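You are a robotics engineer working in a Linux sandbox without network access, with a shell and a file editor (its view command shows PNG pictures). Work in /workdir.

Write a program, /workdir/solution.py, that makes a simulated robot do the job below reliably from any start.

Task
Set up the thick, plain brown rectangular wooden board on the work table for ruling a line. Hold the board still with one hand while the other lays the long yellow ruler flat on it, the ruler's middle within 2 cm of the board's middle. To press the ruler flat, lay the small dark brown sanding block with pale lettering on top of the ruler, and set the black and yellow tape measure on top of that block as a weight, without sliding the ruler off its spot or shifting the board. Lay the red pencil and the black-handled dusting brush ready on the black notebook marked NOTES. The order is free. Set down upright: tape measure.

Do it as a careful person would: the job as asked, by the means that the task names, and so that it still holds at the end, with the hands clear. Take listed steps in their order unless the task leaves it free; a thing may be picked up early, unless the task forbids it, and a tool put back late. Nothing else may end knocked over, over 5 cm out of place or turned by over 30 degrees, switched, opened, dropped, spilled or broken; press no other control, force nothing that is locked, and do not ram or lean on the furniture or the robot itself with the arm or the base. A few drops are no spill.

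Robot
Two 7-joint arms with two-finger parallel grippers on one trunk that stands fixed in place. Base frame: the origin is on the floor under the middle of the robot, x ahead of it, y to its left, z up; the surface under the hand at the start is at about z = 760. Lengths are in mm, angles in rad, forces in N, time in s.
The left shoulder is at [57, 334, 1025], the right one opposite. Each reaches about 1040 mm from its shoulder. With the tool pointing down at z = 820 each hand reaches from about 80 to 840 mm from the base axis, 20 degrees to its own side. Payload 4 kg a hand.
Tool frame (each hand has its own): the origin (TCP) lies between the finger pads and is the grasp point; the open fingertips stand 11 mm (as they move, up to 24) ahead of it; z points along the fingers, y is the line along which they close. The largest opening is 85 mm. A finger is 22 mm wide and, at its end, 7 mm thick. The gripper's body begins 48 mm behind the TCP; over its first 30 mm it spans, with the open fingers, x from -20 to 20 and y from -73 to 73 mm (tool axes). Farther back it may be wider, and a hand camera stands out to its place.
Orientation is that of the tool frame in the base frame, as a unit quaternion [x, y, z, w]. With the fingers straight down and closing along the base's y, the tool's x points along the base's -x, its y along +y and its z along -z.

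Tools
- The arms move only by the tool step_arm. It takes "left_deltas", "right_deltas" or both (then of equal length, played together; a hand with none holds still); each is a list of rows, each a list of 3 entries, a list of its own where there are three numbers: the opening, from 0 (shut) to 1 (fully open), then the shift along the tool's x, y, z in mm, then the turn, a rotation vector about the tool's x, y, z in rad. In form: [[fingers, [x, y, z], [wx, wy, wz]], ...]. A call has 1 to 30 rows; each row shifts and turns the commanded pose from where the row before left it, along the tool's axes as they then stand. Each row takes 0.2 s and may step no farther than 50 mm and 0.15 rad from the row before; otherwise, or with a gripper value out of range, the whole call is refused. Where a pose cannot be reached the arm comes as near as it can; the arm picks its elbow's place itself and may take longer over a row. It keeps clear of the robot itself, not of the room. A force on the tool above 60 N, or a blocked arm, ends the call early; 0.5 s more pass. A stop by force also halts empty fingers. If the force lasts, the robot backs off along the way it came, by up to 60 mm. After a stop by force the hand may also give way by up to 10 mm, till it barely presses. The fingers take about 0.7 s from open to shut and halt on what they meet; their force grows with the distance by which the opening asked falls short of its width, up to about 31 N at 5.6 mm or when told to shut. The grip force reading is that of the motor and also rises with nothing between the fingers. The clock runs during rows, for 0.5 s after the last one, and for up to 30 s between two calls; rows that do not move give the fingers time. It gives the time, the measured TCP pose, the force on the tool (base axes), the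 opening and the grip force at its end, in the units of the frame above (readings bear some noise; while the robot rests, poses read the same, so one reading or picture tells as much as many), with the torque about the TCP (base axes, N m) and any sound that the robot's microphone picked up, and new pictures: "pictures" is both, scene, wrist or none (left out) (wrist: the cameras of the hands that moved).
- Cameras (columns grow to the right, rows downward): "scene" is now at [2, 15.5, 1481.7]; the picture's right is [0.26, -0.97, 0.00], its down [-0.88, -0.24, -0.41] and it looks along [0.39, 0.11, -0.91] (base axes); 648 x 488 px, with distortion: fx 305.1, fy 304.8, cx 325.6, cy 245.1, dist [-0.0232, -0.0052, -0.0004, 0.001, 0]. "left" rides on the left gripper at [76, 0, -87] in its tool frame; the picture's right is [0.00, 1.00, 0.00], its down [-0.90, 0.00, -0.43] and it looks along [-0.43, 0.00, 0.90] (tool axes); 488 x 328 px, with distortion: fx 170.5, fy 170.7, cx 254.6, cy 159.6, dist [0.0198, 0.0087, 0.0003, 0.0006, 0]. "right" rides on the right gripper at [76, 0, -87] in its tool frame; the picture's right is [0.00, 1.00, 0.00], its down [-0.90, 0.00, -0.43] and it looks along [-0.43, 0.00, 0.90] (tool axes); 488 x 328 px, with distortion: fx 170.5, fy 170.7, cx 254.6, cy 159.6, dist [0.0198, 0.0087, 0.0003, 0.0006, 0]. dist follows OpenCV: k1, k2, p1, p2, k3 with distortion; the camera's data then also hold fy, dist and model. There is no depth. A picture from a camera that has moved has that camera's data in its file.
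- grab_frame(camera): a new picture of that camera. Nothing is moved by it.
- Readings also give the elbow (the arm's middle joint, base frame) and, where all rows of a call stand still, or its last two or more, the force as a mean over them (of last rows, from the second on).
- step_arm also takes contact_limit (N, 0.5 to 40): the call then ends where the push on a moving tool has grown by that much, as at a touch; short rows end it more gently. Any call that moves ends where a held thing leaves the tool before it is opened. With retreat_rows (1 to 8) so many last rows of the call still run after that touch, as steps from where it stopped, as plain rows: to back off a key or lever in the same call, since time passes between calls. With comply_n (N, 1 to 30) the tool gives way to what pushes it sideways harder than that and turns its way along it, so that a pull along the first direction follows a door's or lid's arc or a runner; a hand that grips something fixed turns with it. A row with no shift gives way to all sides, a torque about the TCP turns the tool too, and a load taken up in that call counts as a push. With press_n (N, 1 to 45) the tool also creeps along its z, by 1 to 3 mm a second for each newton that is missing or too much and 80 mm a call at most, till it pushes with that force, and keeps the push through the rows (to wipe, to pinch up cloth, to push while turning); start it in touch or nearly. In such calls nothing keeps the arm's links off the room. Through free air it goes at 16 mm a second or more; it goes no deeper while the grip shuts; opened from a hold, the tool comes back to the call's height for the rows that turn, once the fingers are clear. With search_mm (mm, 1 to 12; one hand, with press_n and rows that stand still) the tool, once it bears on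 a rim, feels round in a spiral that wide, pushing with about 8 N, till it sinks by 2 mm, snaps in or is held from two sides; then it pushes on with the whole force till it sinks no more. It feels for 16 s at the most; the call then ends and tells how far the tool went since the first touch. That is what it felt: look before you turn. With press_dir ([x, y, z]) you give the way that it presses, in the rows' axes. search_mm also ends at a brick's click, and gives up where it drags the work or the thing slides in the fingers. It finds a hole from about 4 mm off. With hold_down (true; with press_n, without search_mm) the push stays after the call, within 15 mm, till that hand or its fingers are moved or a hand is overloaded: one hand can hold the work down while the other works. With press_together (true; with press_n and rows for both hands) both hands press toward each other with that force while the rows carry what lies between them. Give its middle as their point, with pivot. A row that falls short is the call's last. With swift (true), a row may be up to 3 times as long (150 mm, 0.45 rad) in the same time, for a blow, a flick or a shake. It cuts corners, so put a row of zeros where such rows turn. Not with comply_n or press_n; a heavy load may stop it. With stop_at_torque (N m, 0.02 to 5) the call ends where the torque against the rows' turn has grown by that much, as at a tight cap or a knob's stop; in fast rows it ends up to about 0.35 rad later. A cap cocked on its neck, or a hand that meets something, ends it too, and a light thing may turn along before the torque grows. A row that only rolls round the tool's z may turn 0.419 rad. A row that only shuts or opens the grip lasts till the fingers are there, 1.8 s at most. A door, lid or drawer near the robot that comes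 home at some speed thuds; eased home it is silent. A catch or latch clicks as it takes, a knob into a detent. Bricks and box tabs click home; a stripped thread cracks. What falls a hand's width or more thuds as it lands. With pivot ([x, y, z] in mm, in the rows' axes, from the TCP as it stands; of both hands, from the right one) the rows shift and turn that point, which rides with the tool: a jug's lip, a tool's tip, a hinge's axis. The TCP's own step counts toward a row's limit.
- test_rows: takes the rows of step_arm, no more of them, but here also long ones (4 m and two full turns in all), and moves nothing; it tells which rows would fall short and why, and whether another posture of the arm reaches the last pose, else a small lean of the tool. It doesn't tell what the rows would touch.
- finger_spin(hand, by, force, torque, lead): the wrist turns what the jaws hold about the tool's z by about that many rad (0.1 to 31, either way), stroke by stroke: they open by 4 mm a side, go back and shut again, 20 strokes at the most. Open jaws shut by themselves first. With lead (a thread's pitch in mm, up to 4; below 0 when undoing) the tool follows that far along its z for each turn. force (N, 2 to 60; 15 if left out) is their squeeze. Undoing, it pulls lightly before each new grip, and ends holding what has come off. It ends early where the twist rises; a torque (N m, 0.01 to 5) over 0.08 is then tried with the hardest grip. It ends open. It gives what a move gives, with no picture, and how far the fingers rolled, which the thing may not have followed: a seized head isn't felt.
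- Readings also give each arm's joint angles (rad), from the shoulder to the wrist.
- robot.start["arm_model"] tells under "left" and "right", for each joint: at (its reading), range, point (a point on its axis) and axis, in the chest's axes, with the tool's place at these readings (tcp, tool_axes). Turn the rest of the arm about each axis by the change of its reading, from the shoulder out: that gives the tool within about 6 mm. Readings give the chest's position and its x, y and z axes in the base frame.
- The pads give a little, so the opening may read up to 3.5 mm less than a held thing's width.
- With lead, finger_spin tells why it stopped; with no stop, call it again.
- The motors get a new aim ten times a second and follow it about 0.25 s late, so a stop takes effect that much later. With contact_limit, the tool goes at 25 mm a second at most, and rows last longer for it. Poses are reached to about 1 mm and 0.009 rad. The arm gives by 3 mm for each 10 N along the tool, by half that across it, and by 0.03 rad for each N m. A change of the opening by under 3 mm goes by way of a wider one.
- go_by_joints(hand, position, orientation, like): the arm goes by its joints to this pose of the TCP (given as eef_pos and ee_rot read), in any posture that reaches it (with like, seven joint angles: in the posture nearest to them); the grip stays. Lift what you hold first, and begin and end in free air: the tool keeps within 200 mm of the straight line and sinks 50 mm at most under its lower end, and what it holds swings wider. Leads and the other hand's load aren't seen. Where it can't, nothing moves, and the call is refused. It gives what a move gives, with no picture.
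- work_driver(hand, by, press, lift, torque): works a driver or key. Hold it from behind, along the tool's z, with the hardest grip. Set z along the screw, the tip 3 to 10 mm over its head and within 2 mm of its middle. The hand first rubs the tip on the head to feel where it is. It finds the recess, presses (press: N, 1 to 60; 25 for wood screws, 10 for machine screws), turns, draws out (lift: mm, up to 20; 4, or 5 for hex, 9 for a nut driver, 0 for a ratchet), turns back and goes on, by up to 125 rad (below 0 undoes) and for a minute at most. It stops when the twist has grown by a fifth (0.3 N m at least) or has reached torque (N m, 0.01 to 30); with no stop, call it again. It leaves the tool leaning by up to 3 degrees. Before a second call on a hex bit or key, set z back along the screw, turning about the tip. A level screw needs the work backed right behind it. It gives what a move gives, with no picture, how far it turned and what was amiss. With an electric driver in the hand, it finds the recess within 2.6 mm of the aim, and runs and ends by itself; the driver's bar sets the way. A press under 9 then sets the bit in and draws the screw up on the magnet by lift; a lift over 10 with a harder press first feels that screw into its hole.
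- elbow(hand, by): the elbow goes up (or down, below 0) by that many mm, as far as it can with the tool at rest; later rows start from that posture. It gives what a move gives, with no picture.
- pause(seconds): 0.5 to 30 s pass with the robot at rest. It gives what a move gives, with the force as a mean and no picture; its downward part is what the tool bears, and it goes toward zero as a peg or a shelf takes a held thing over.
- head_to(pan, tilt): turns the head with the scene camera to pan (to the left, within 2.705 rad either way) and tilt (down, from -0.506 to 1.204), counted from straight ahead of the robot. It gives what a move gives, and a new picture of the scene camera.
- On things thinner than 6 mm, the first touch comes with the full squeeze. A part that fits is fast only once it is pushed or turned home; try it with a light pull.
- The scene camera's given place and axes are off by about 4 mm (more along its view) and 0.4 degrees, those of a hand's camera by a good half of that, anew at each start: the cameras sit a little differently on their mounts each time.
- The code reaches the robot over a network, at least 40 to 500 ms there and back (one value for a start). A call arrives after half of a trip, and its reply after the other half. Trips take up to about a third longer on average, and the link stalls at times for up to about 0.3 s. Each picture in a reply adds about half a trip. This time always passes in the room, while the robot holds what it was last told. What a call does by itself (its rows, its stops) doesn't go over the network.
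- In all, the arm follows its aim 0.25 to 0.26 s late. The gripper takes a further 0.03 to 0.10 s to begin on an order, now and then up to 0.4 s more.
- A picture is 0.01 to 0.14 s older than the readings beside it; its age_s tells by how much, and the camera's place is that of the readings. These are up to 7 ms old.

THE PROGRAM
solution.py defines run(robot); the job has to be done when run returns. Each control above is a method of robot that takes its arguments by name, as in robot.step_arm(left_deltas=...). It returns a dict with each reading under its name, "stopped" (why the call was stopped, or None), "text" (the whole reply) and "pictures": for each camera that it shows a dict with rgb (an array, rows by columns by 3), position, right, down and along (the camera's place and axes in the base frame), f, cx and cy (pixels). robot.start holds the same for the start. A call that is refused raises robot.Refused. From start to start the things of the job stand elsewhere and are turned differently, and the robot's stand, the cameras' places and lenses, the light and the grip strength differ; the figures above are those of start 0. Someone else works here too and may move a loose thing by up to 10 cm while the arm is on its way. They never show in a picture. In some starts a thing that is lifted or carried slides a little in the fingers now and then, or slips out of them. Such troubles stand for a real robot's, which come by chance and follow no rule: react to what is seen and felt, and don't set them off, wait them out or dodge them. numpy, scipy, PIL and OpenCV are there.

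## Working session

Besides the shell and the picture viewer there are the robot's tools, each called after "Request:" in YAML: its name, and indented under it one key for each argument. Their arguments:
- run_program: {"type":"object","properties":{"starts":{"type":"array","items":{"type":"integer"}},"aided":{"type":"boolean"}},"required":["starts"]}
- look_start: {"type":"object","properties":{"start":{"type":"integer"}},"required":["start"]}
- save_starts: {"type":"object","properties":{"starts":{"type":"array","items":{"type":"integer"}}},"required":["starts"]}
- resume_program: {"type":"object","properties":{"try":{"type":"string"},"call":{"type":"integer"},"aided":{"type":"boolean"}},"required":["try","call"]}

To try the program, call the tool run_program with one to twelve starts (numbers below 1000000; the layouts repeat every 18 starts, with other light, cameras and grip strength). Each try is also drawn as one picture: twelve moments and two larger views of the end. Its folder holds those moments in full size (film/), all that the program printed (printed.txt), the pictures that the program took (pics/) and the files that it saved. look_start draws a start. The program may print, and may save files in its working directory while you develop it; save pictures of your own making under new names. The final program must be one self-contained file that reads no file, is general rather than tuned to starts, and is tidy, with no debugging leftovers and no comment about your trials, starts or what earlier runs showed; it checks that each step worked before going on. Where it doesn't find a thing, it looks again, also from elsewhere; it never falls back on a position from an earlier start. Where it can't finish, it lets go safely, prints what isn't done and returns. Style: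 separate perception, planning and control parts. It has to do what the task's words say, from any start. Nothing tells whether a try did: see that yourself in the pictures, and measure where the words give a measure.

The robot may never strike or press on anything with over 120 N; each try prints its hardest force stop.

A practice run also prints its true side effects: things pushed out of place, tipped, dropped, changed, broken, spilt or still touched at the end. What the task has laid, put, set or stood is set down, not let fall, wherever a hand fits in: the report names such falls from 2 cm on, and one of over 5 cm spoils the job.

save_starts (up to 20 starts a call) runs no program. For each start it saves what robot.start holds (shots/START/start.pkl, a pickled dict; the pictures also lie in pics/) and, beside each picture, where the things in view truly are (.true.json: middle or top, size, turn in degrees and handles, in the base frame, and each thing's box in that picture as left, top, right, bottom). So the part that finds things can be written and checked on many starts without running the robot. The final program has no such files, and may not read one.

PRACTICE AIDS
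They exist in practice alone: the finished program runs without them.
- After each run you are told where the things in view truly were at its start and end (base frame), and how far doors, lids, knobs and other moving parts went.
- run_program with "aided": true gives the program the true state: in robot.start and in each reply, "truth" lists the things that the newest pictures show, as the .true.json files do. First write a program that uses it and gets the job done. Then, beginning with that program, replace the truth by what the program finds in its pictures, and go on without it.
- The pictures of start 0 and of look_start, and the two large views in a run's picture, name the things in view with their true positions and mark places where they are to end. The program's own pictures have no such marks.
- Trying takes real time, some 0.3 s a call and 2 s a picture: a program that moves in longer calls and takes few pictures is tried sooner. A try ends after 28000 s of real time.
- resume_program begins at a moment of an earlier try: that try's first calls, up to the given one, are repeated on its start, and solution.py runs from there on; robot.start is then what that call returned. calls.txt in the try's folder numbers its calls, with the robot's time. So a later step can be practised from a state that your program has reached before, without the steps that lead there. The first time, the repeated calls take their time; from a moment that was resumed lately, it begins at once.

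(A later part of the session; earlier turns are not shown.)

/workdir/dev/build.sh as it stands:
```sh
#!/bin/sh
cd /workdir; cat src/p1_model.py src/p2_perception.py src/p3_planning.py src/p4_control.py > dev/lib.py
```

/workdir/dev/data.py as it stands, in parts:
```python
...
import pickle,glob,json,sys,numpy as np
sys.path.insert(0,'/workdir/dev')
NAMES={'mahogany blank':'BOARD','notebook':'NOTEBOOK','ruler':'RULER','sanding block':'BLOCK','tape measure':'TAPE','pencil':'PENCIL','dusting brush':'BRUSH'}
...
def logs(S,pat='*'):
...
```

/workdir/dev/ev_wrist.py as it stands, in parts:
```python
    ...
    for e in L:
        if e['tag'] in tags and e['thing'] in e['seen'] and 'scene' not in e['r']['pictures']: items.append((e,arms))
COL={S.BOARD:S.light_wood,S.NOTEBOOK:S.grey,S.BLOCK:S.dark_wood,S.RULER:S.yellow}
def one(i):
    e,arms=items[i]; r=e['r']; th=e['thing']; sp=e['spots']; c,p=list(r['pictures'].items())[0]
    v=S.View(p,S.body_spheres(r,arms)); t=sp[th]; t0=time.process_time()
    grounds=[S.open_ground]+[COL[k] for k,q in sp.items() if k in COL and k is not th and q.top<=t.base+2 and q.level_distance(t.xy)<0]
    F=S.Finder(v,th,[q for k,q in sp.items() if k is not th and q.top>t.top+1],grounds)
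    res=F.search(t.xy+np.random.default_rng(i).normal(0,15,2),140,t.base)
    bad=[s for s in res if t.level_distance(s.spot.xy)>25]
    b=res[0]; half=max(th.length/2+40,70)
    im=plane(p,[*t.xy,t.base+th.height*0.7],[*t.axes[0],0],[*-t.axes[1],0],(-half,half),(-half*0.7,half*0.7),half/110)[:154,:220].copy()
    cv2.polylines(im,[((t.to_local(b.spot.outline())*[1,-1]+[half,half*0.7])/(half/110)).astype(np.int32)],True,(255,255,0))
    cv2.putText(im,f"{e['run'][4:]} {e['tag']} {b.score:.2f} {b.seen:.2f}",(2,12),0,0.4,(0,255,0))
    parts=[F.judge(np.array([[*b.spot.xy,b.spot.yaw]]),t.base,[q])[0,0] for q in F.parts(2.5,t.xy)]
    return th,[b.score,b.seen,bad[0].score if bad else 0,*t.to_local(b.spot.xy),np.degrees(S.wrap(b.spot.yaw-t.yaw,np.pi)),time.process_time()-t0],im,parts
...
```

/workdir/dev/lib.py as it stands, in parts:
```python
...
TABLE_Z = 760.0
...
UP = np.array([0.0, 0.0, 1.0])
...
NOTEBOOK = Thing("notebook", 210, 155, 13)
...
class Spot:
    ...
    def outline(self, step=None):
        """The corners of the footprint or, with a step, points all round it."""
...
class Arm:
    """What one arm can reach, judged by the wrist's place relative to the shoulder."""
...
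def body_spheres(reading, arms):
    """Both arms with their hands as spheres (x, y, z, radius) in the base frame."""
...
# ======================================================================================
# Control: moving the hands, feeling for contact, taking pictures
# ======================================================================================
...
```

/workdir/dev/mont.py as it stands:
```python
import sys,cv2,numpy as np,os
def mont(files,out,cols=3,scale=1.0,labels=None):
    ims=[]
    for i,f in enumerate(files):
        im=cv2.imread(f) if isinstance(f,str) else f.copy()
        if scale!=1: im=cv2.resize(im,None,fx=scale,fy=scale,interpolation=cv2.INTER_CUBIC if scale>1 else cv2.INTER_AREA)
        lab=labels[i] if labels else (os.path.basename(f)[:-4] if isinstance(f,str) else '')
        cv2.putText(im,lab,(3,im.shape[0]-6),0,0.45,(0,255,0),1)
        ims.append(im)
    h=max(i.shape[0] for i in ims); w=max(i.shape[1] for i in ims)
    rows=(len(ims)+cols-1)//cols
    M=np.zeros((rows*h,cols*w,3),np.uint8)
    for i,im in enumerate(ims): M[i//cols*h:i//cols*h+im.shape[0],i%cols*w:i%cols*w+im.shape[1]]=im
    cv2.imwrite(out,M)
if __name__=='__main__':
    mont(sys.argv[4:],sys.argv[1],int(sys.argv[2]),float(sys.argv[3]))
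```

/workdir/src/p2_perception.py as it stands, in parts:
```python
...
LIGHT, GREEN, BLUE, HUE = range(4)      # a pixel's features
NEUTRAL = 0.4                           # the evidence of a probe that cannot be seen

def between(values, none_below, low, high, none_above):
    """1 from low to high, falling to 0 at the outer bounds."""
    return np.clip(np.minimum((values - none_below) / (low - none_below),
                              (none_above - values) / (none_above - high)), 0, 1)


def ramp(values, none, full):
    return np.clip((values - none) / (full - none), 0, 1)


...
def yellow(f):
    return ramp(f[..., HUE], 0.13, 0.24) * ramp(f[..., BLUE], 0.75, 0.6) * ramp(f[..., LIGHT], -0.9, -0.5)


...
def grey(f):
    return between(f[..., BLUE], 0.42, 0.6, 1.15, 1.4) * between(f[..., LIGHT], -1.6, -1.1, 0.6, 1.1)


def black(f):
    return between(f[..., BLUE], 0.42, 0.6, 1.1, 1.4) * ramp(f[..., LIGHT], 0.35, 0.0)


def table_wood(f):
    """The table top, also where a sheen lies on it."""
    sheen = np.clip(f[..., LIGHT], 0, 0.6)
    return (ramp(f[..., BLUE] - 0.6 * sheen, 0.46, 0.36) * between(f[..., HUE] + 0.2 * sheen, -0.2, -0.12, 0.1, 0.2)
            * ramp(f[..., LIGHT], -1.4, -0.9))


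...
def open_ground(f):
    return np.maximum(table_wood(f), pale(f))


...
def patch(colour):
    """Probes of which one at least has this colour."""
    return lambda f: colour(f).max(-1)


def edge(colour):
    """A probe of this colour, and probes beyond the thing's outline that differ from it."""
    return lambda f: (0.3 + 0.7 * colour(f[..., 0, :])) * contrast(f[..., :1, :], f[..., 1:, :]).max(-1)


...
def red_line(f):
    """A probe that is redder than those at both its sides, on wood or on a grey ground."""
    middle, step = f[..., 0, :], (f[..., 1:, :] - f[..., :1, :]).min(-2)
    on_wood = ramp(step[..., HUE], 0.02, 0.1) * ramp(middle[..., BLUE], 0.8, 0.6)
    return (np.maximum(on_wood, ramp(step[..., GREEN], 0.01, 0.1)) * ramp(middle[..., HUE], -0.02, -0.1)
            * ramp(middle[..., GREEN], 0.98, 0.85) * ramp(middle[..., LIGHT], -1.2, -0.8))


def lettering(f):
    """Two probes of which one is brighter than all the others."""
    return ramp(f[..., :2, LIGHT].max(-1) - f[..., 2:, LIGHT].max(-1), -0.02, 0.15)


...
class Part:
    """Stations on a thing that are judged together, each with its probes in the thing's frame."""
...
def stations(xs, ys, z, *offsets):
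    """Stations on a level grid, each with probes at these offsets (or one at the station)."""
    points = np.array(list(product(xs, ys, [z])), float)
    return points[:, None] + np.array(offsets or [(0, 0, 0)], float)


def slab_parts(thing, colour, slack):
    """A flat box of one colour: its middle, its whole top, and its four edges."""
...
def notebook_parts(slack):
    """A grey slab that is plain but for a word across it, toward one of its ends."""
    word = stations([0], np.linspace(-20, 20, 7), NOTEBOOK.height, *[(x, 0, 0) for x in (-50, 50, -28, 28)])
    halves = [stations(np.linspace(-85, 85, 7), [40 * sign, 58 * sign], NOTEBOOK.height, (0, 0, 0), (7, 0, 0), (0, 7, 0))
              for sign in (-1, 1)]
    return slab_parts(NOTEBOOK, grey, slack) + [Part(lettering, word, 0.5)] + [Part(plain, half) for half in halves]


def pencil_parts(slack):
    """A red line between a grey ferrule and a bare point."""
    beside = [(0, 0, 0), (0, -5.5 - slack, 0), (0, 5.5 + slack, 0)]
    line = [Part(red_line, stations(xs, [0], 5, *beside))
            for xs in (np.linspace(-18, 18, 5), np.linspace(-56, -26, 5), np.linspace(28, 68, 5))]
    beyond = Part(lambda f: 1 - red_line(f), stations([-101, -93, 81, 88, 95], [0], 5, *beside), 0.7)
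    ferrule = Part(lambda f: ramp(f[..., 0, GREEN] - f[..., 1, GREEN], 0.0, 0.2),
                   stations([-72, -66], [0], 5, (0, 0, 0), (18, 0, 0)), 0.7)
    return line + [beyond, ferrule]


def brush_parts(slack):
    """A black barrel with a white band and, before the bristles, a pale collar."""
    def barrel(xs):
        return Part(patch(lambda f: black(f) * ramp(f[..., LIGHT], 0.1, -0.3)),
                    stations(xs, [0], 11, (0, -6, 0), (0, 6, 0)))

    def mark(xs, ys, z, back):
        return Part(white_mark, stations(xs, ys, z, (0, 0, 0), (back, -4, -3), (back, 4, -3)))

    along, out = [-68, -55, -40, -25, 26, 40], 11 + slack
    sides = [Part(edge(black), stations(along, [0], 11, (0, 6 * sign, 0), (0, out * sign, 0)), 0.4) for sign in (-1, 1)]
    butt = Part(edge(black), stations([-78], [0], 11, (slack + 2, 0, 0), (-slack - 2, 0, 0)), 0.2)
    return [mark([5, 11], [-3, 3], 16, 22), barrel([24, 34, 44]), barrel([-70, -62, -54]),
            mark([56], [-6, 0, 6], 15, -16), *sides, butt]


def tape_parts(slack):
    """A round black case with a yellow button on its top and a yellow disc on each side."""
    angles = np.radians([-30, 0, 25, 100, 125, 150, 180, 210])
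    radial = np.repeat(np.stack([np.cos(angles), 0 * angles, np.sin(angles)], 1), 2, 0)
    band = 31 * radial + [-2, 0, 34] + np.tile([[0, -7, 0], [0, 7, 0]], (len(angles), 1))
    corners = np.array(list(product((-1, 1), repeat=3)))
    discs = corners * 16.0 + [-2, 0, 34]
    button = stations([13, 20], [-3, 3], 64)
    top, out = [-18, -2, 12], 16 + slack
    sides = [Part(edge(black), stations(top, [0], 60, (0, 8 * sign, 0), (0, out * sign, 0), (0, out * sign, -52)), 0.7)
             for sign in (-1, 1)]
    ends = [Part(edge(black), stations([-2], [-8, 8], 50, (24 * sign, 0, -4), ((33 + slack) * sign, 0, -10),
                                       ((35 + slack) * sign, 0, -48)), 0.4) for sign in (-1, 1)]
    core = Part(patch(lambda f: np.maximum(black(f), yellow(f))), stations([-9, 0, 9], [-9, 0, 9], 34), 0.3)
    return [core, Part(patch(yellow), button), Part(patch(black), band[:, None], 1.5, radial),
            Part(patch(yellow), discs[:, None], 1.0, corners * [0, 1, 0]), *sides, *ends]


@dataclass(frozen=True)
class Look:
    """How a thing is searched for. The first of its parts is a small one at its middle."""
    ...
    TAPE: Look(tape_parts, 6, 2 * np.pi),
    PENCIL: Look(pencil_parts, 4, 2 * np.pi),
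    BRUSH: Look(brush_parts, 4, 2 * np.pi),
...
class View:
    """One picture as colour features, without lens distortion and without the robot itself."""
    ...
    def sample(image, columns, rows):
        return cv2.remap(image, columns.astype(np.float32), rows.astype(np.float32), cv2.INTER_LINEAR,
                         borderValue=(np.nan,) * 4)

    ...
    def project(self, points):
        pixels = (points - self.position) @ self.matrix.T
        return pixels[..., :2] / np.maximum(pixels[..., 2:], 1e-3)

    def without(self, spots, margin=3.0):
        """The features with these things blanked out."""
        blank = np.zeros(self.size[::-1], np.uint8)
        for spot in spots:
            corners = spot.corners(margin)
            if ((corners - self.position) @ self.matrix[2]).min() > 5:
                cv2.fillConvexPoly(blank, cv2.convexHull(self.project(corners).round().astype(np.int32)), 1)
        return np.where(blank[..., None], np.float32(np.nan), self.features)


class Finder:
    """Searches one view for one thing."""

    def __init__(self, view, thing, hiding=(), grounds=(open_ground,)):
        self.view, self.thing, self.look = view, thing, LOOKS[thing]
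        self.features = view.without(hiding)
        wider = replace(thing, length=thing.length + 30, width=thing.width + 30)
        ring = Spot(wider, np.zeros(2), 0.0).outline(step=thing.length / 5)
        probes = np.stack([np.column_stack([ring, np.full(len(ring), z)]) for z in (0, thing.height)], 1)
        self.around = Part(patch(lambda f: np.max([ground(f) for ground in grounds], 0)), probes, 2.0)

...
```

View /workdir/view/a.png

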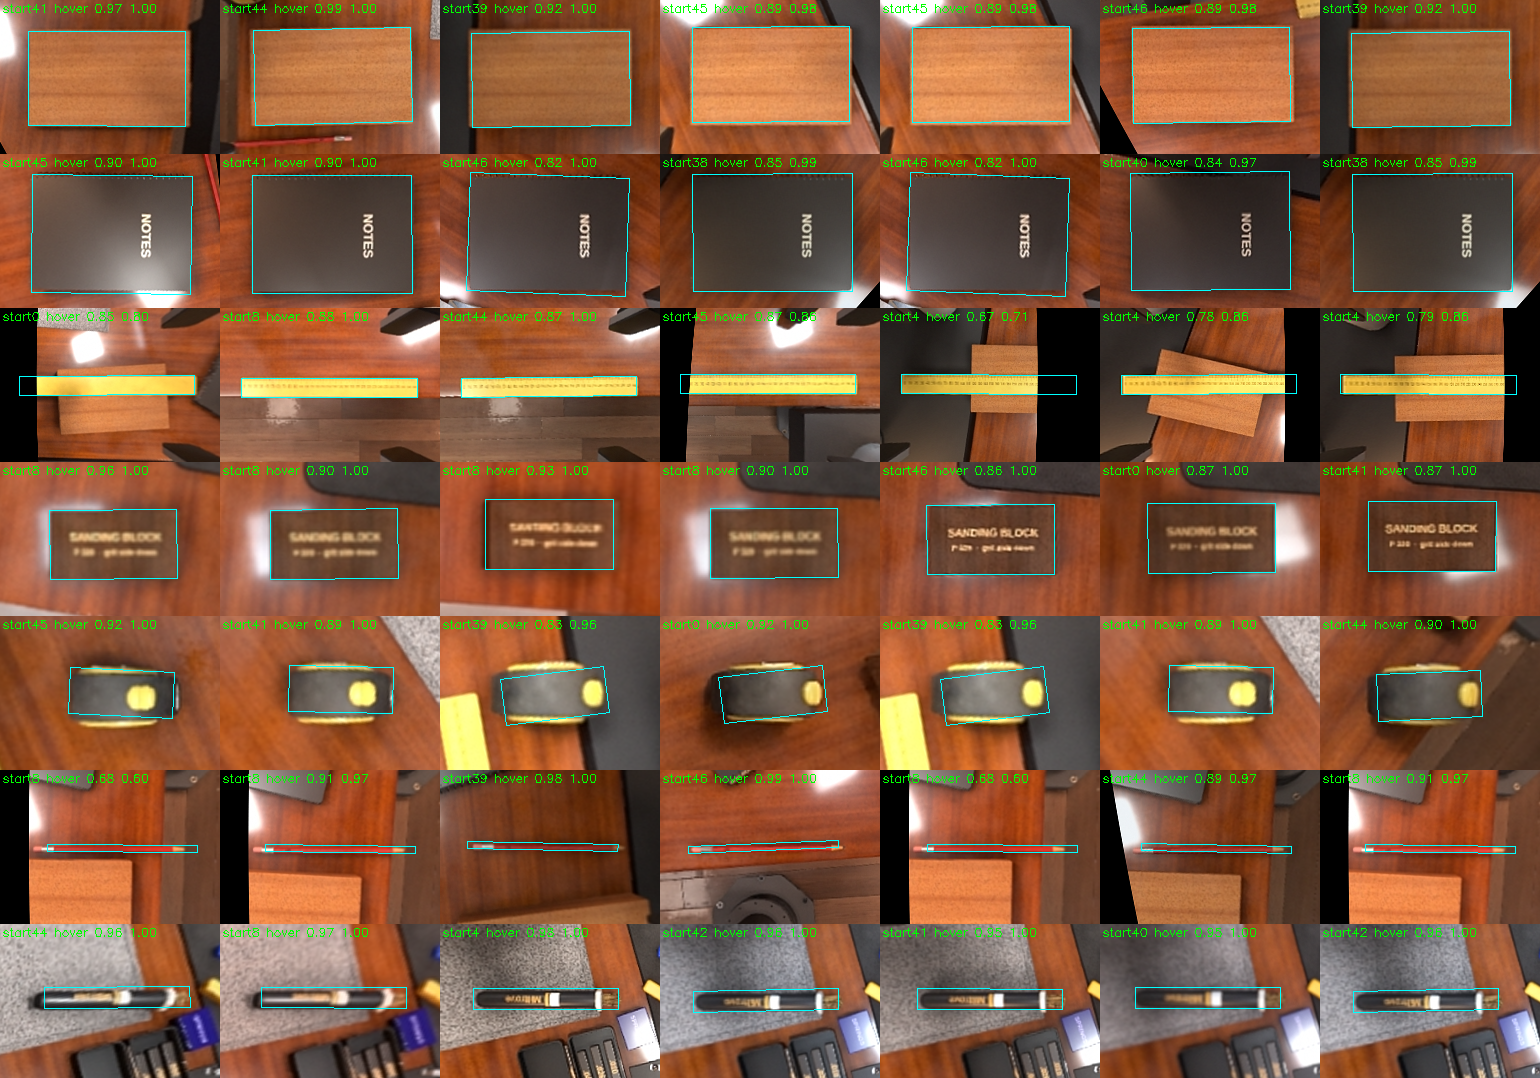

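```bash
cd /workdir; python3 dev/ev_scene.py TAPE,BRUSH 1 2>&1 | grep "true m\|  false"
```

```text
      true mean [0.89 0.97 0.82 0.76 0.82 0.84 0.96 0.65 0.97] 
      true min  [0.68 0.16 0.52 0.35 0.57 0.63 0.68 0.36 0.71] 
      false     [0.9  0.71 0.8  0.28 0.89 0.66 0.84 0.76 0.84]
      true mean [0.99 0.96 0.88 0.98 0.99 0.77 0.62 0.88] 
      true min  [0.9  0.57 0.28 0.68 0.89 0.39 0.35 0.74] 
      false     [0.91 0.91 0.99 0.97 0.73 0.52 0.94 0.84]
```

View /workdir/view/a.png

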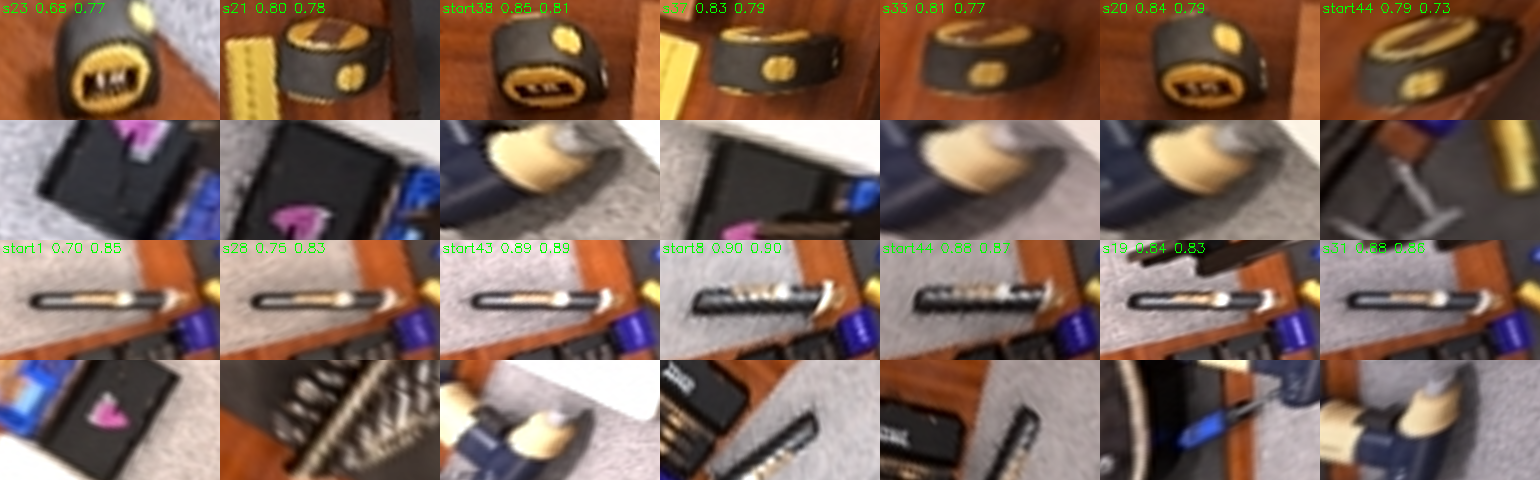

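```bash
cd /workdir; python3 - <<'EOF'
s=open('src/p2_perception.py').read()
s=s.replace("for z in (0, thing.height)], 1)","for z in heights], 1)").replace("        probes = np.stack([np.column_stack([ring,","        heights = (0, thing.height) if thing.height > 25 else (thing.height / 2,)\n        probes = np.stack([np.column_stack([ring,")
s=s.replace("thing.length + 30, width=thing.width + 30","thing.length + 26, width=thing.width + 22")
s=s.replace("ramp(f[..., BLUE], 0.75, 0.6) * ramp(f[..., LIGHT], -0.9, -0.5)","ramp(f[..., BLUE], 0.8, 0.68) * ramp(f[..., LIGHT], -1.1, -0.7)")
s=s.replace("Part(patch(yellow), button), Part","Part(patch(yellow), button, 1.5), Part").replace("discs[:, None], 1.0,","discs[:, None], 1.5,")
s=s.replace("discs = corners * 16.0 + [-2, 0, 34]","discs = corners * [16.0, 16, 17] + [-2, 0, 34]")
a=s.index('def brush_parts(slack):'); b=s.index('def tape_parts(slack):')
s=s[:a]+'''def brush_parts(slack):
    """A black, glossy barrel with a white band and, before the bristles, a pale collar."""
    def barrel(xs):
        out = 12 + slack
        return Part(dark_line, stations(xs, [0], 11, *[(0, y, 0) for y in (-out, out, -6, 0, 6)]))

    def mark(xs, ys, z, back):
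        return Part(white_mark, stations(xs, ys, z, (0, 0, 0), (back, -5, -4), (back, 5, -4)))

    butt = Part(edge(black), stations([-78], [0], 11, (slack + 2, 0, 0), (-slack - 2, 0, 0)), 0.3)
    return [mark([5, 11], [-3, 3], 16, 22), barrel([22, 29, 36, 43, 48]), barrel([-70, -62, -54, -40, -25]),
            mark([56], [-6, 0, 6], 15, -16), butt]


'''+s[b:]
s=s.replace('''def lettering(f):''','''def dark_line(f):
    """Two probes beside a line and some on it, of which one is dark and darker than those two."""
    inner, outer = f[..., 2:, LIGHT].min(-1), f[..., :2, LIGHT].min(-1)
    return ramp(inner, 0.45, 0.05) * ramp(outer - inner, -0.15, 0.25) * grey(f[..., 2:, :]).max(-1).clip(0.3)


def lettering(f):''')
s=s.replace("    return slab_parts(NOTEBOOK, grey, slack) +","    cover = replace(NOTEBOOK, width=NOTEBOOK.width - 5)     # without the spiral\n    return slab_parts(cover, grey, slack) +")
s=s.replace("(24 * sign, 0, -4), ((33 + slack) * sign, 0, -10),\n                                       ((35 + slack) * sign, 0, -48))","(25 * sign, 0, -6), ((35 + slack) * sign, 0, -6),\n                                       ((39 + slack) * sign, 0, -48))")
open('src/p2_perception.py','w').write(s)
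EOF
dev/build.sh; python3 dev/ev_scene.py TAPE,BRUSH,BLOCK,PENCIL,NOTEBOOK 1 2>&1 | grep -v "true min";python3 dev/ev_wrist.py hover,placed,low
```

```text
TAPE     ok 35/35 true 0.78/0.87 false 0.75/0.82 err [15.6 10.  15.6] bias [ 1.6  0.7 -1.6] t 1.2
      true mean [0.9  0.99 0.82 0.74 0.82 0.83 0.94 0.68 0.97] 
      false     [0.86 0.89 0.77 0.29 0.84 0.63 0.76 0.76 0.79]
BRUSH    ok 34/35 true 0.86/0.97 false 0.89/0.90 err [20.3 11.3  2.9] bias [ 0.8  2.5 -0.4] t 1.6
      s37 [  0.     0.89   0.87 -56.84 -31.86 -65.18] [-63. -16.]
      true mean [0.99 0.97 0.99 0.97 0.75 0.9 ] 
      false     [0.98 0.73 0.83 0.99 0.97 0.87]
BLOCK    ok 18/18 true 0.82/0.98 false 0.69/0.79 err [12.6 15.   3.9] bias [-0.3  3.6 -1.8] t 0.6
      true mean [0.97 0.97 0.96 0.99 0.97 0.88 0.96 0.97] 
      false     [0.8  0.8  0.73 0.75 0.77 0.68 0.57 0.69]
PENCIL   ok 35/35 true 0.82/0.99 false 0.63/0.78 err [19.8  8.1  1.4] bias [ 0.9 -0.4  0.3] t 2.3
      true mean [1.   1.   0.99 0.98 0.99 0.91] 
      false     [0.88 0.9  0.7  0.92 0.74 0.8 ]
NOTEBOOK ok 35/35 true 0.90/0.96 false 0.79/0.82 err [ 8.3 12.   2. ] bias [ 0.6 -2.3  0.2] t 1.1
      true mean [0.98 1.   0.99 1.   1.   0.99 1.   1.   1.   0.8 ] 
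      false     [0.95 0.95 0.79 0.94 0.84 0.84 0.5  0.89 0.68 0.68]
board    n 9 score 0.89/0.96 seen 0.97/1.00 false 0.00 max [3.8 3.5 1.1] med [1.1 1.5 0.1] t 0.3 [0.98 1.   0.96 0.97 0.94 0.96 0.9 ]
notebook n 9 score 0.89/0.98 seen 0.99/1.00 false 0.00 max [3.6 5.7 0.5] med [1.4 3.4 0.2] t 0.4 [1.   1.   0.97 0.94 0.94 0.94 1.   0.98 0.99 0.93]
ruler    n 46 score 0.66/0.87 seen 0.68/0.87 false 0.00 max [123.6  18.    0.8] med [2.3 0.7 0.2] t 0.3 [0.99 0.95 0.95 0.83 0.95 0.59 0.76]
sanding  n 42 score 0.63/0.95 seen 0.36/1.00 false 0.65 max [4.  5.5 2.5] med [1.8 1.1 0.5] t 0.2 [0.99 0.99 0.92 0.95 0.89 0.91 0.98 0.89]
tape mea n 38 score 0.82/0.94 seen 0.94/1.00 false 0.77 max [8.7 4.5 9.4] med [3.3 1.6 2.5] t 0.5 [0.86 1.   0.94 0.53 0.84 0.89 1.   0.85 0.93]
pencil   n 38 score 0.69/0.98 seen 0.63/1.00 false 0.62 max [14.1  3.3  1.9] med [2.4 1.  0.3] t 1.6 [0.98 1.   0.98 0.95 1.   0.9 ]
dusting  n 36 score 0.59/0.94 seen 0.63/1.00 false 0.80 max [145.2  66.9  70.6] med [3.4 1.8 1. ] t 1.2 [0.99 0.97 0.86 0.97 0.93 0.8 ]
```

View /workdir/view/a.png

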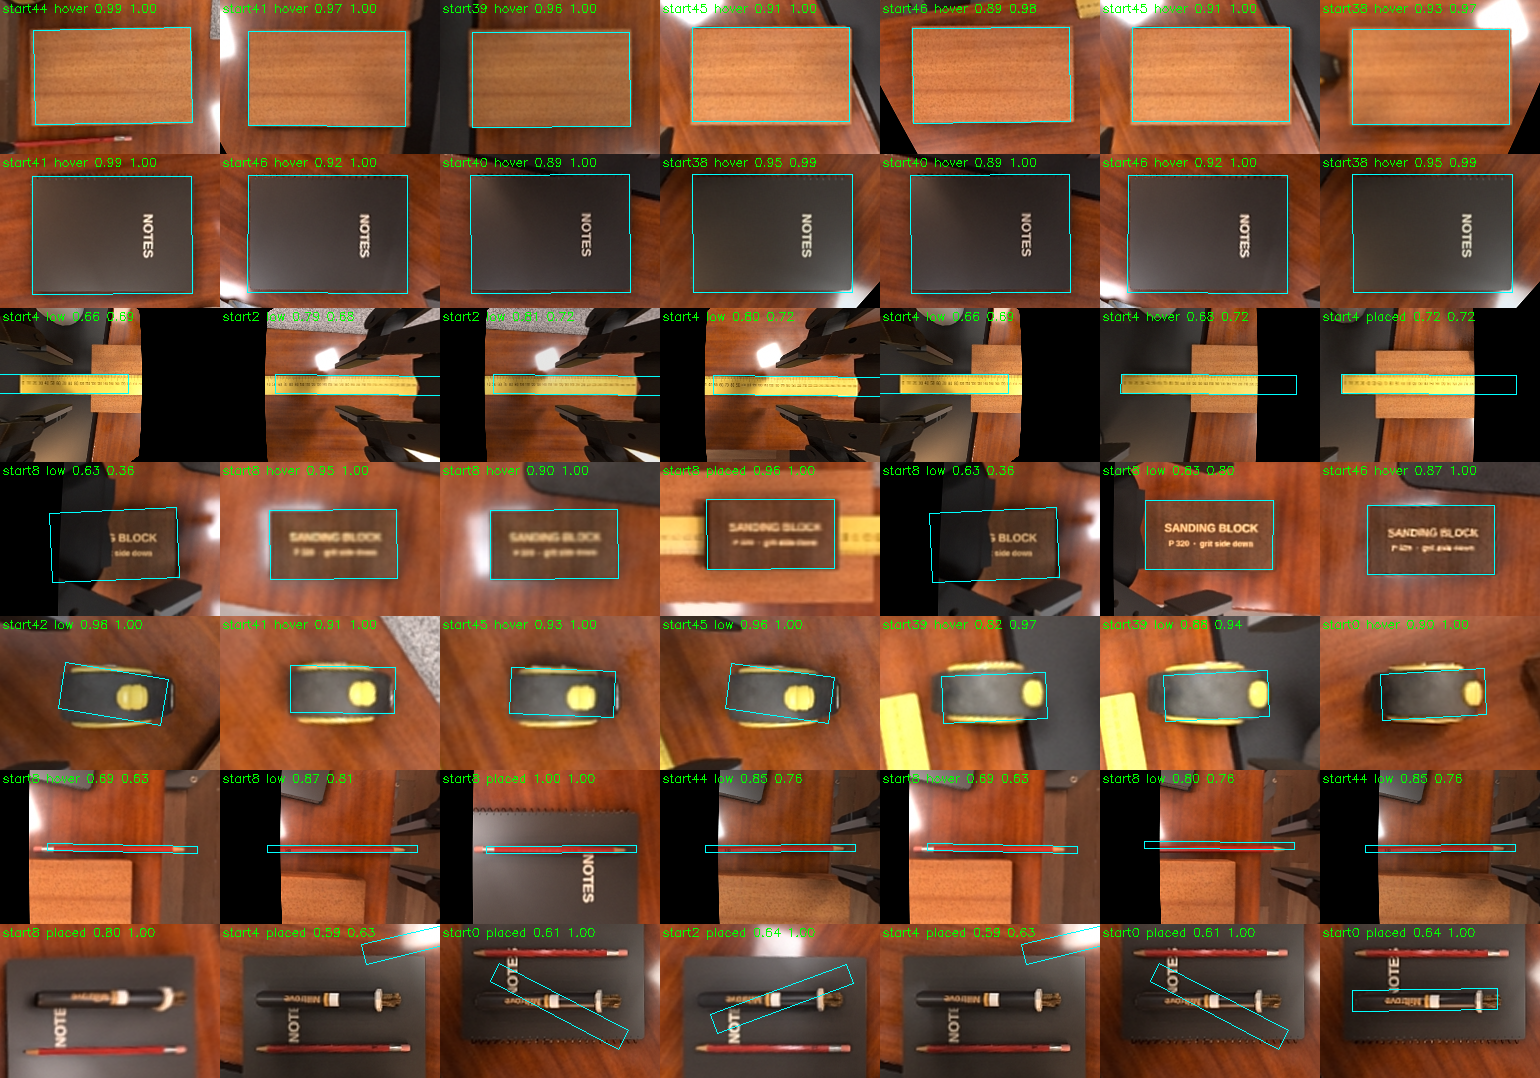

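```bash
cd /workdir; python3 - <<'EOF'
s=open('src/p2_perception.py').read()
a=s.index('def pencil_parts(slack):'); b=s.index('def brush_parts(slack):')
s=s[:a]+'''def pencil_parts(slack):
    """A red line between two pale ends, the ferrule and the bare point."""
    beside = [(0, 0, 0), (0, -5.5 - slack, 0), (0, 5.5 + slack, 0)]
    line = [Part(red_line, stations(xs, [0], 5, *beside))
            for xs in (np.linspace(-18, 18, 5), np.linspace(-63, -27, 5), np.linspace(27, 63, 5))]
    beyond = Part(lambda f: 1 - red_line(f), stations([-103, -96, -74, 74, 96, 103], [0], 5, *beside), 0.7)
    ends = Part(lambda f: ramp(f[..., 0, GREEN] - f[..., 1, GREEN], 0.0, 0.2),
                np.array([[(x, 0, 5), (0.75 * x, 0, 5)] for x in (-76, -72, 72, 76)], float), 0.7)
    return line + [beyond, ends]


'''+s[b:]
s=s.replace("Look(pencil_parts, 4, 2 * np.pi)","Look(pencil_parts, 4)")
a=s.index('def tape_parts(slack):'); b=s.index('@dataclass(frozen=True)\nclass Look')
s=s[:a]+'''def tape_parts(slack):
    """A round black case with a yellow button on its top and a yellow disc on each side."""
    def around_hub(degrees, radius, across):
        angles, sides = np.array(list(product(np.radians(degrees), (-1, 1)))).T
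        radial = np.column_stack([np.cos(angles), 0 * angles, np.sin(angles)])
        outward = np.outer(sides, [0, 1, 0])
        return (TAPE_HUB + radius * radial + across * outward)[:, None], radial, outward

    band, radial, _ = around_hub([-30, 0, 25, 100, 125, 150, 180, 210], 31, 7)
    discs, _, outward = around_hub([45, 135, 225, 315], 22, 16)
    rims, up, aside = around_hub([35, 60, 120, 145], 24, 15.5)
    top, out = [-18, -2, 12], 17 + slack
    sides = [Part(edge(black), stations(top, [0], 60, (0, 8 * sign, 0), (0, out * sign, 0), (0, out * sign, -52)), 0.7)
             for sign in (-1, 1)]
    ends = [Part(edge(black), stations([-2], [-8, 8], 44, (25 * sign, 0, 0), ((35 + slack) * sign, 0, 0),
                                       ((39 + slack) * sign, 0, -42)), 0.4) for sign in (-1, 1)]
    core = Part(patch(lambda f: np.maximum(black(f), yellow(f))), stations([-9, 0, 9], [-9, 0, 9], 34), 0.3)
    return [core, Part(patch(yellow), stations([13, 20], [-3, 3], 64), 1.5), Part(patch(black), band, 1.5, radial),
            Part(patch(yellow), discs, 1.5, outward), Part(patch(yellow), rims, 0.5, aside + 0.35 * up), *sides, *ends]


'''+s[b:]
s=s.replace("NEUTRAL = 0.4 ","TAPE_HUB = np.array([-2.0, 0.0, 34.0])  # the middle of its discs, in the tape measure's frame\nNEUTRAL = 0.4 ")
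s=s.replace("between(f[..., LIGHT], -1.6, -1.1, 0.6, 1.1)","between(f[..., LIGHT], -2.2, -1.6, 0.6, 1.1)")
open('src/p2_perception.py','w').write(s)
s=open('dev/ev_wrist.py').read()
s=s.replace("q.top<=t.base+2","q.top<=t.base+4").replace("if e['tag'] in tags and","if e['tag'] in tags and not (e['tag']=='low' and e['thing'] is S.RULER) and")
s+="""
for r in R:
    if r[0] is S.BRUSH and r[1][0]<0.85: print(np.array(r[1]),np.array(r[3]))
"""
open('dev/ev_wrist.py','w').write(s)
EOF
dev/build.sh; python3 dev/ev_scene.py TAPE,BRUSH,PENCIL,NOTEBOOK 1 2>&1 | grep -v "true m\|  false";python3 dev/ev_wrist.py hover,placed,low
```

```text
TAPE     ok 35/35 true 0.79/0.87 false 0.71/0.79 err [15.   9.7 13.9] bias [ 1.4  0.4 -2.8] t 1.5
BRUSH    ok 34/35 true 0.86/0.97 false 0.89/0.90 err [20.3 11.3  2.9] bias [ 0.8  2.5 -0.4] t 1.8
      s37 [  0.     0.89   0.87 -56.85 -31.87 -65.18] [-63. -16.]
PENCIL   ok 35/35 true 0.81/0.98 false 0.65/0.76 err [16.   8.   1.4] bias [ 5.5 -0.4  0.3] t 1.7
NOTEBOOK ok 35/35 true 0.90/0.96 false 0.79/0.82 err [ 8.3 12.   2. ] bias [ 0.6 -2.3  0.2] t 1.2
board    n 9 score 0.89/0.96 seen 0.97/1.00 false 0.00 max [3.8 3.5 1.1] med [1.1 1.5 0.1] t 0.3 [0.98 1.   0.96 0.97 0.94 0.96 0.9 ]
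notebook n 9 score 0.89/0.98 seen 0.99/1.00 false 0.00 max [3.6 5.7 0.5] med [1.4 3.4 0.2] t 0.4 [1.   1.   0.97 0.94 0.94 0.94 1.   0.98 0.99 0.93]
ruler    n 31 score 0.68/0.90 seen 0.72/0.87 false 0.00 max [4.2 4.8 0.6] med [1.9 0.8 0.2] t 0.3 [0.98 0.98 0.97 0.95 0.97 0.63 0.78]
sanding  n 42 score 0.63/0.95 seen 0.36/1.00 false 0.65 max [4.  5.4 2.4] med [1.9 1.1 0.5] t 0.3 [0.99 0.99 0.92 0.95 0.89 0.91 0.98 0.89]
tape mea n 38 score 0.80/0.94 seen 0.94/1.00 false 0.77 max [7.7 4.3 6.7] med [3.1 1.1 1.1] t 0.6 [0.85 1.   0.94 0.6  0.88 0.83 0.88 1.   0.85 0.93]
pencil   n 38 score 0.66/0.98 seen 0.58/0.98 false 0.62 max [13.2  3.8  1.8] med [5.1 0.8 0.4] t 1.0 [0.98 0.99 0.99 0.96 0.96 0.9 ]
dusting  n 36 score 0.82/0.95 seen 0.78/1.00 false 0.77 max [7.4 5.2 3.5] med [3.3 1.3 0.8] t 1.3 [1.   1.   0.89 1.   0.98 0.87]
```

```bash
cd /workdir; cat >> src/p2_perception.py <<'EOF'


class Terrain:
    """The table's outline, and how high the other things on it can be at most, in cells."""
    CELL, TALLEST = 8.0, 135.0
    CORNER, SHAPE = np.array([-200.0, -1000.0]), (200, 275)

    def __init__(self, view, spots, stands):
        self.cells = self.CORNER + self.CELL * np.stack(np.indices(self.SHAPE), -1)
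        wood = table_wood(self.ground(view.features, view, 0)) > 0.5
        self.table = self.filled_hull(self.largest(cv2.morphologyEx(np.uint8(wood), cv2.MORPH_OPEN, self.disc(36))))
        self.inside = self.CELL * (cv2.distanceTransform(self.table, cv2.DIST_L2, 5)
                                   - cv2.distanceTransform(1 - self.table, cv2.DIST_L2, 5))
        seeds = self.table.copy()
        seeds[tuple(self.index(np.array(stands)))] = 1
        self.beyond = 1 - cv2.dilate(self.filled_hull(seeds), self.disc(70))
        self.levels = np.arange(0, self.TALLEST + 1, 15)
        self.maybe = np.repeat(self.inside[None] > 12, len(self.levels), 0)
        self.carve(view, spots)

    def disc(self, radius):
        return cv2.getStructuringElement(cv2.MORPH_ELLIPSE, (2 * int(radius / self.CELL + 0.5) + 1,) * 2)

    @staticmethod
    def largest(mask):
        _, labels, stats, _ = cv2.connectedComponentsWithStats(mask)
        return labels == 1 + np.argmax(stats[1:, cv2.CC_STAT_AREA])

    @staticmethod
    def filled_hull(mask):
        return cv2.fillConvexPoly(np.zeros(mask.shape, np.uint8), cv2.convexHull(cv2.findNonZero(np.uint8(mask))), 1)

    def index(self, xy):
        cells = np.rint((xy - self.CORNER) / self.CELL).astype(int)
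        return np.moveaxis(np.clip(cells, 0, np.array(self.SHAPE) - 1), -1, 0)

    def ground(self, image, view, height):
        """What a view shows at every cell, at a height above the table."""
        pixels = view.project(np.dstack([self.cells, np.full(self.SHAPE, TABLE_Z + height)]))
        return view.sample(image, pixels[..., 0], pixels[..., 1])

    def carve(self, view, spots):
        """Clears the space through which a view sees open ground or the things of the job."""
        clear = (open_ground(view.features) > 0.5) | (view.hidden_by(spots, 12) & np.isfinite(view.features[..., 0]))
        clear = self.ground(np.float32(clear), view, 0) > 0.5
        clear = cv2.morphologyEx(np.uint8(clear | (self.inside <= 12)), cv2.MORPH_CLOSE, self.disc(8))
        clear = cv2.morphologyEx(clear, cv2.MORPH_OPEN, self.disc(16)) & (self.inside > -8)
        eye = view.position - TABLE_Z * UP
        for maybe, height in zip(self.maybe, self.levels[self.levels < eye[2] - 30]):
            behind = eye[:2] + (self.cells - eye[:2]) * eye[2] / (eye[2] - height)
            maybe &= clear[tuple(self.index(behind))] == 0

    def heights(self):
        """The most that can stand in each cell: nothing where its floor was seen."""
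        highest = (self.maybe * (self.levels[:, None, None] + 10)).max(0) * self.maybe[0]
        return np.float32(np.where(self.beyond, self.TALLEST, np.minimum(highest, self.TALLEST)))

    def depth(self, xy):
        """How far inside the table's outline points lie."""
        return self.inside[tuple(self.index(xy))]
EOF
python3 - <<'EOF'
s=open('src/p2_perception.py').read()
a=s.index("    def without(self, spots"); b=s.index("class Finder:")
s=s[:a]+'''    def hidden_by(self, spots, margin=3.0):
        """The pixels that show these things."""
        hidden = np.zeros(self.size[::-1], np.uint8)
        for spot in spots:
            corners = spot.corners(margin)
            if ((corners - self.position) @ self.matrix[2]).min() > 5:
                cv2.fillConvexPoly(hidden, cv2.convexHull(self.project(corners).round().astype(np.int32)), 1)
        return hidden > 0


'''+s[b:]
s=s.replace("self.features = view.without(hiding)","self.features = np.where(view.hidden_by(hiding)[..., None], np.float32(np.nan), view.features)")
open('src/p2_perception.py','w').write(s)
EOF
dev/build.sh; cat > dev/ev_terrain.py <<'EOF'
import sys,time; sys.path[:0]=['/workdir/dev']
import lib as S, numpy as np, cv2
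from data import *; from mont import mont
ims=[]
def draw(T,spots,name):
    H=T.heights(); im=cv2.applyColorMap((H/135*255).astype(np.uint8),cv2.COLORMAP_TURBO); im[(H==0)]=(60,60,60); im[(H==0)&(T.table>0)]=(200,200,200)
    im=cv2.resize(im,None,fx=2,fy=2,interpolation=cv2.INTER_NEAREST)
    for q in spots.values(): cv2.polylines(im,[((q.outline()-T.CORNER)[:,::-1]/T.CELL*2+1).astype(np.int32)],True,(255,0,255))
    im=im[50:340,90:480][::-1,::-1].copy(); cv2.putText(im,name,(2,12),0,0.45,(0,255,0)); return im
if __name__=='__main__':
  for L in logs(S,sys.argv[1]):
    arms={h:S.Arm(h,L[0]['r']) for h in S.HANDS}
    e=next(e for e in L if e['tag']=='survey'); v=S.View(e['r']['pictures']['scene'],S.body_spheres(e['r'],arms))
    T=S.Terrain(v,e['spots'].values(),[a.shoulder[:2] for a in arms.values()]); ims.append(draw(T,e['spots'],e['run']))
    if len(sys.argv)>2:
        for x in L:
            if x['tag']=='hover' and x['thing'] in (S.BLOCK,S.BRUSH):
                T.carve(S.View(list(x['r']['pictures'].values())[0],S.body_spheres(x['r'],arms)),x['spots'].values())
        ims.append(draw(T,e['spots'],'wrist'))
  mont(ims,'/workdir/view/a.png',4)
EOF
python3 dev/ev_terrain.py '011*' 1
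```

```text
(no output)
```

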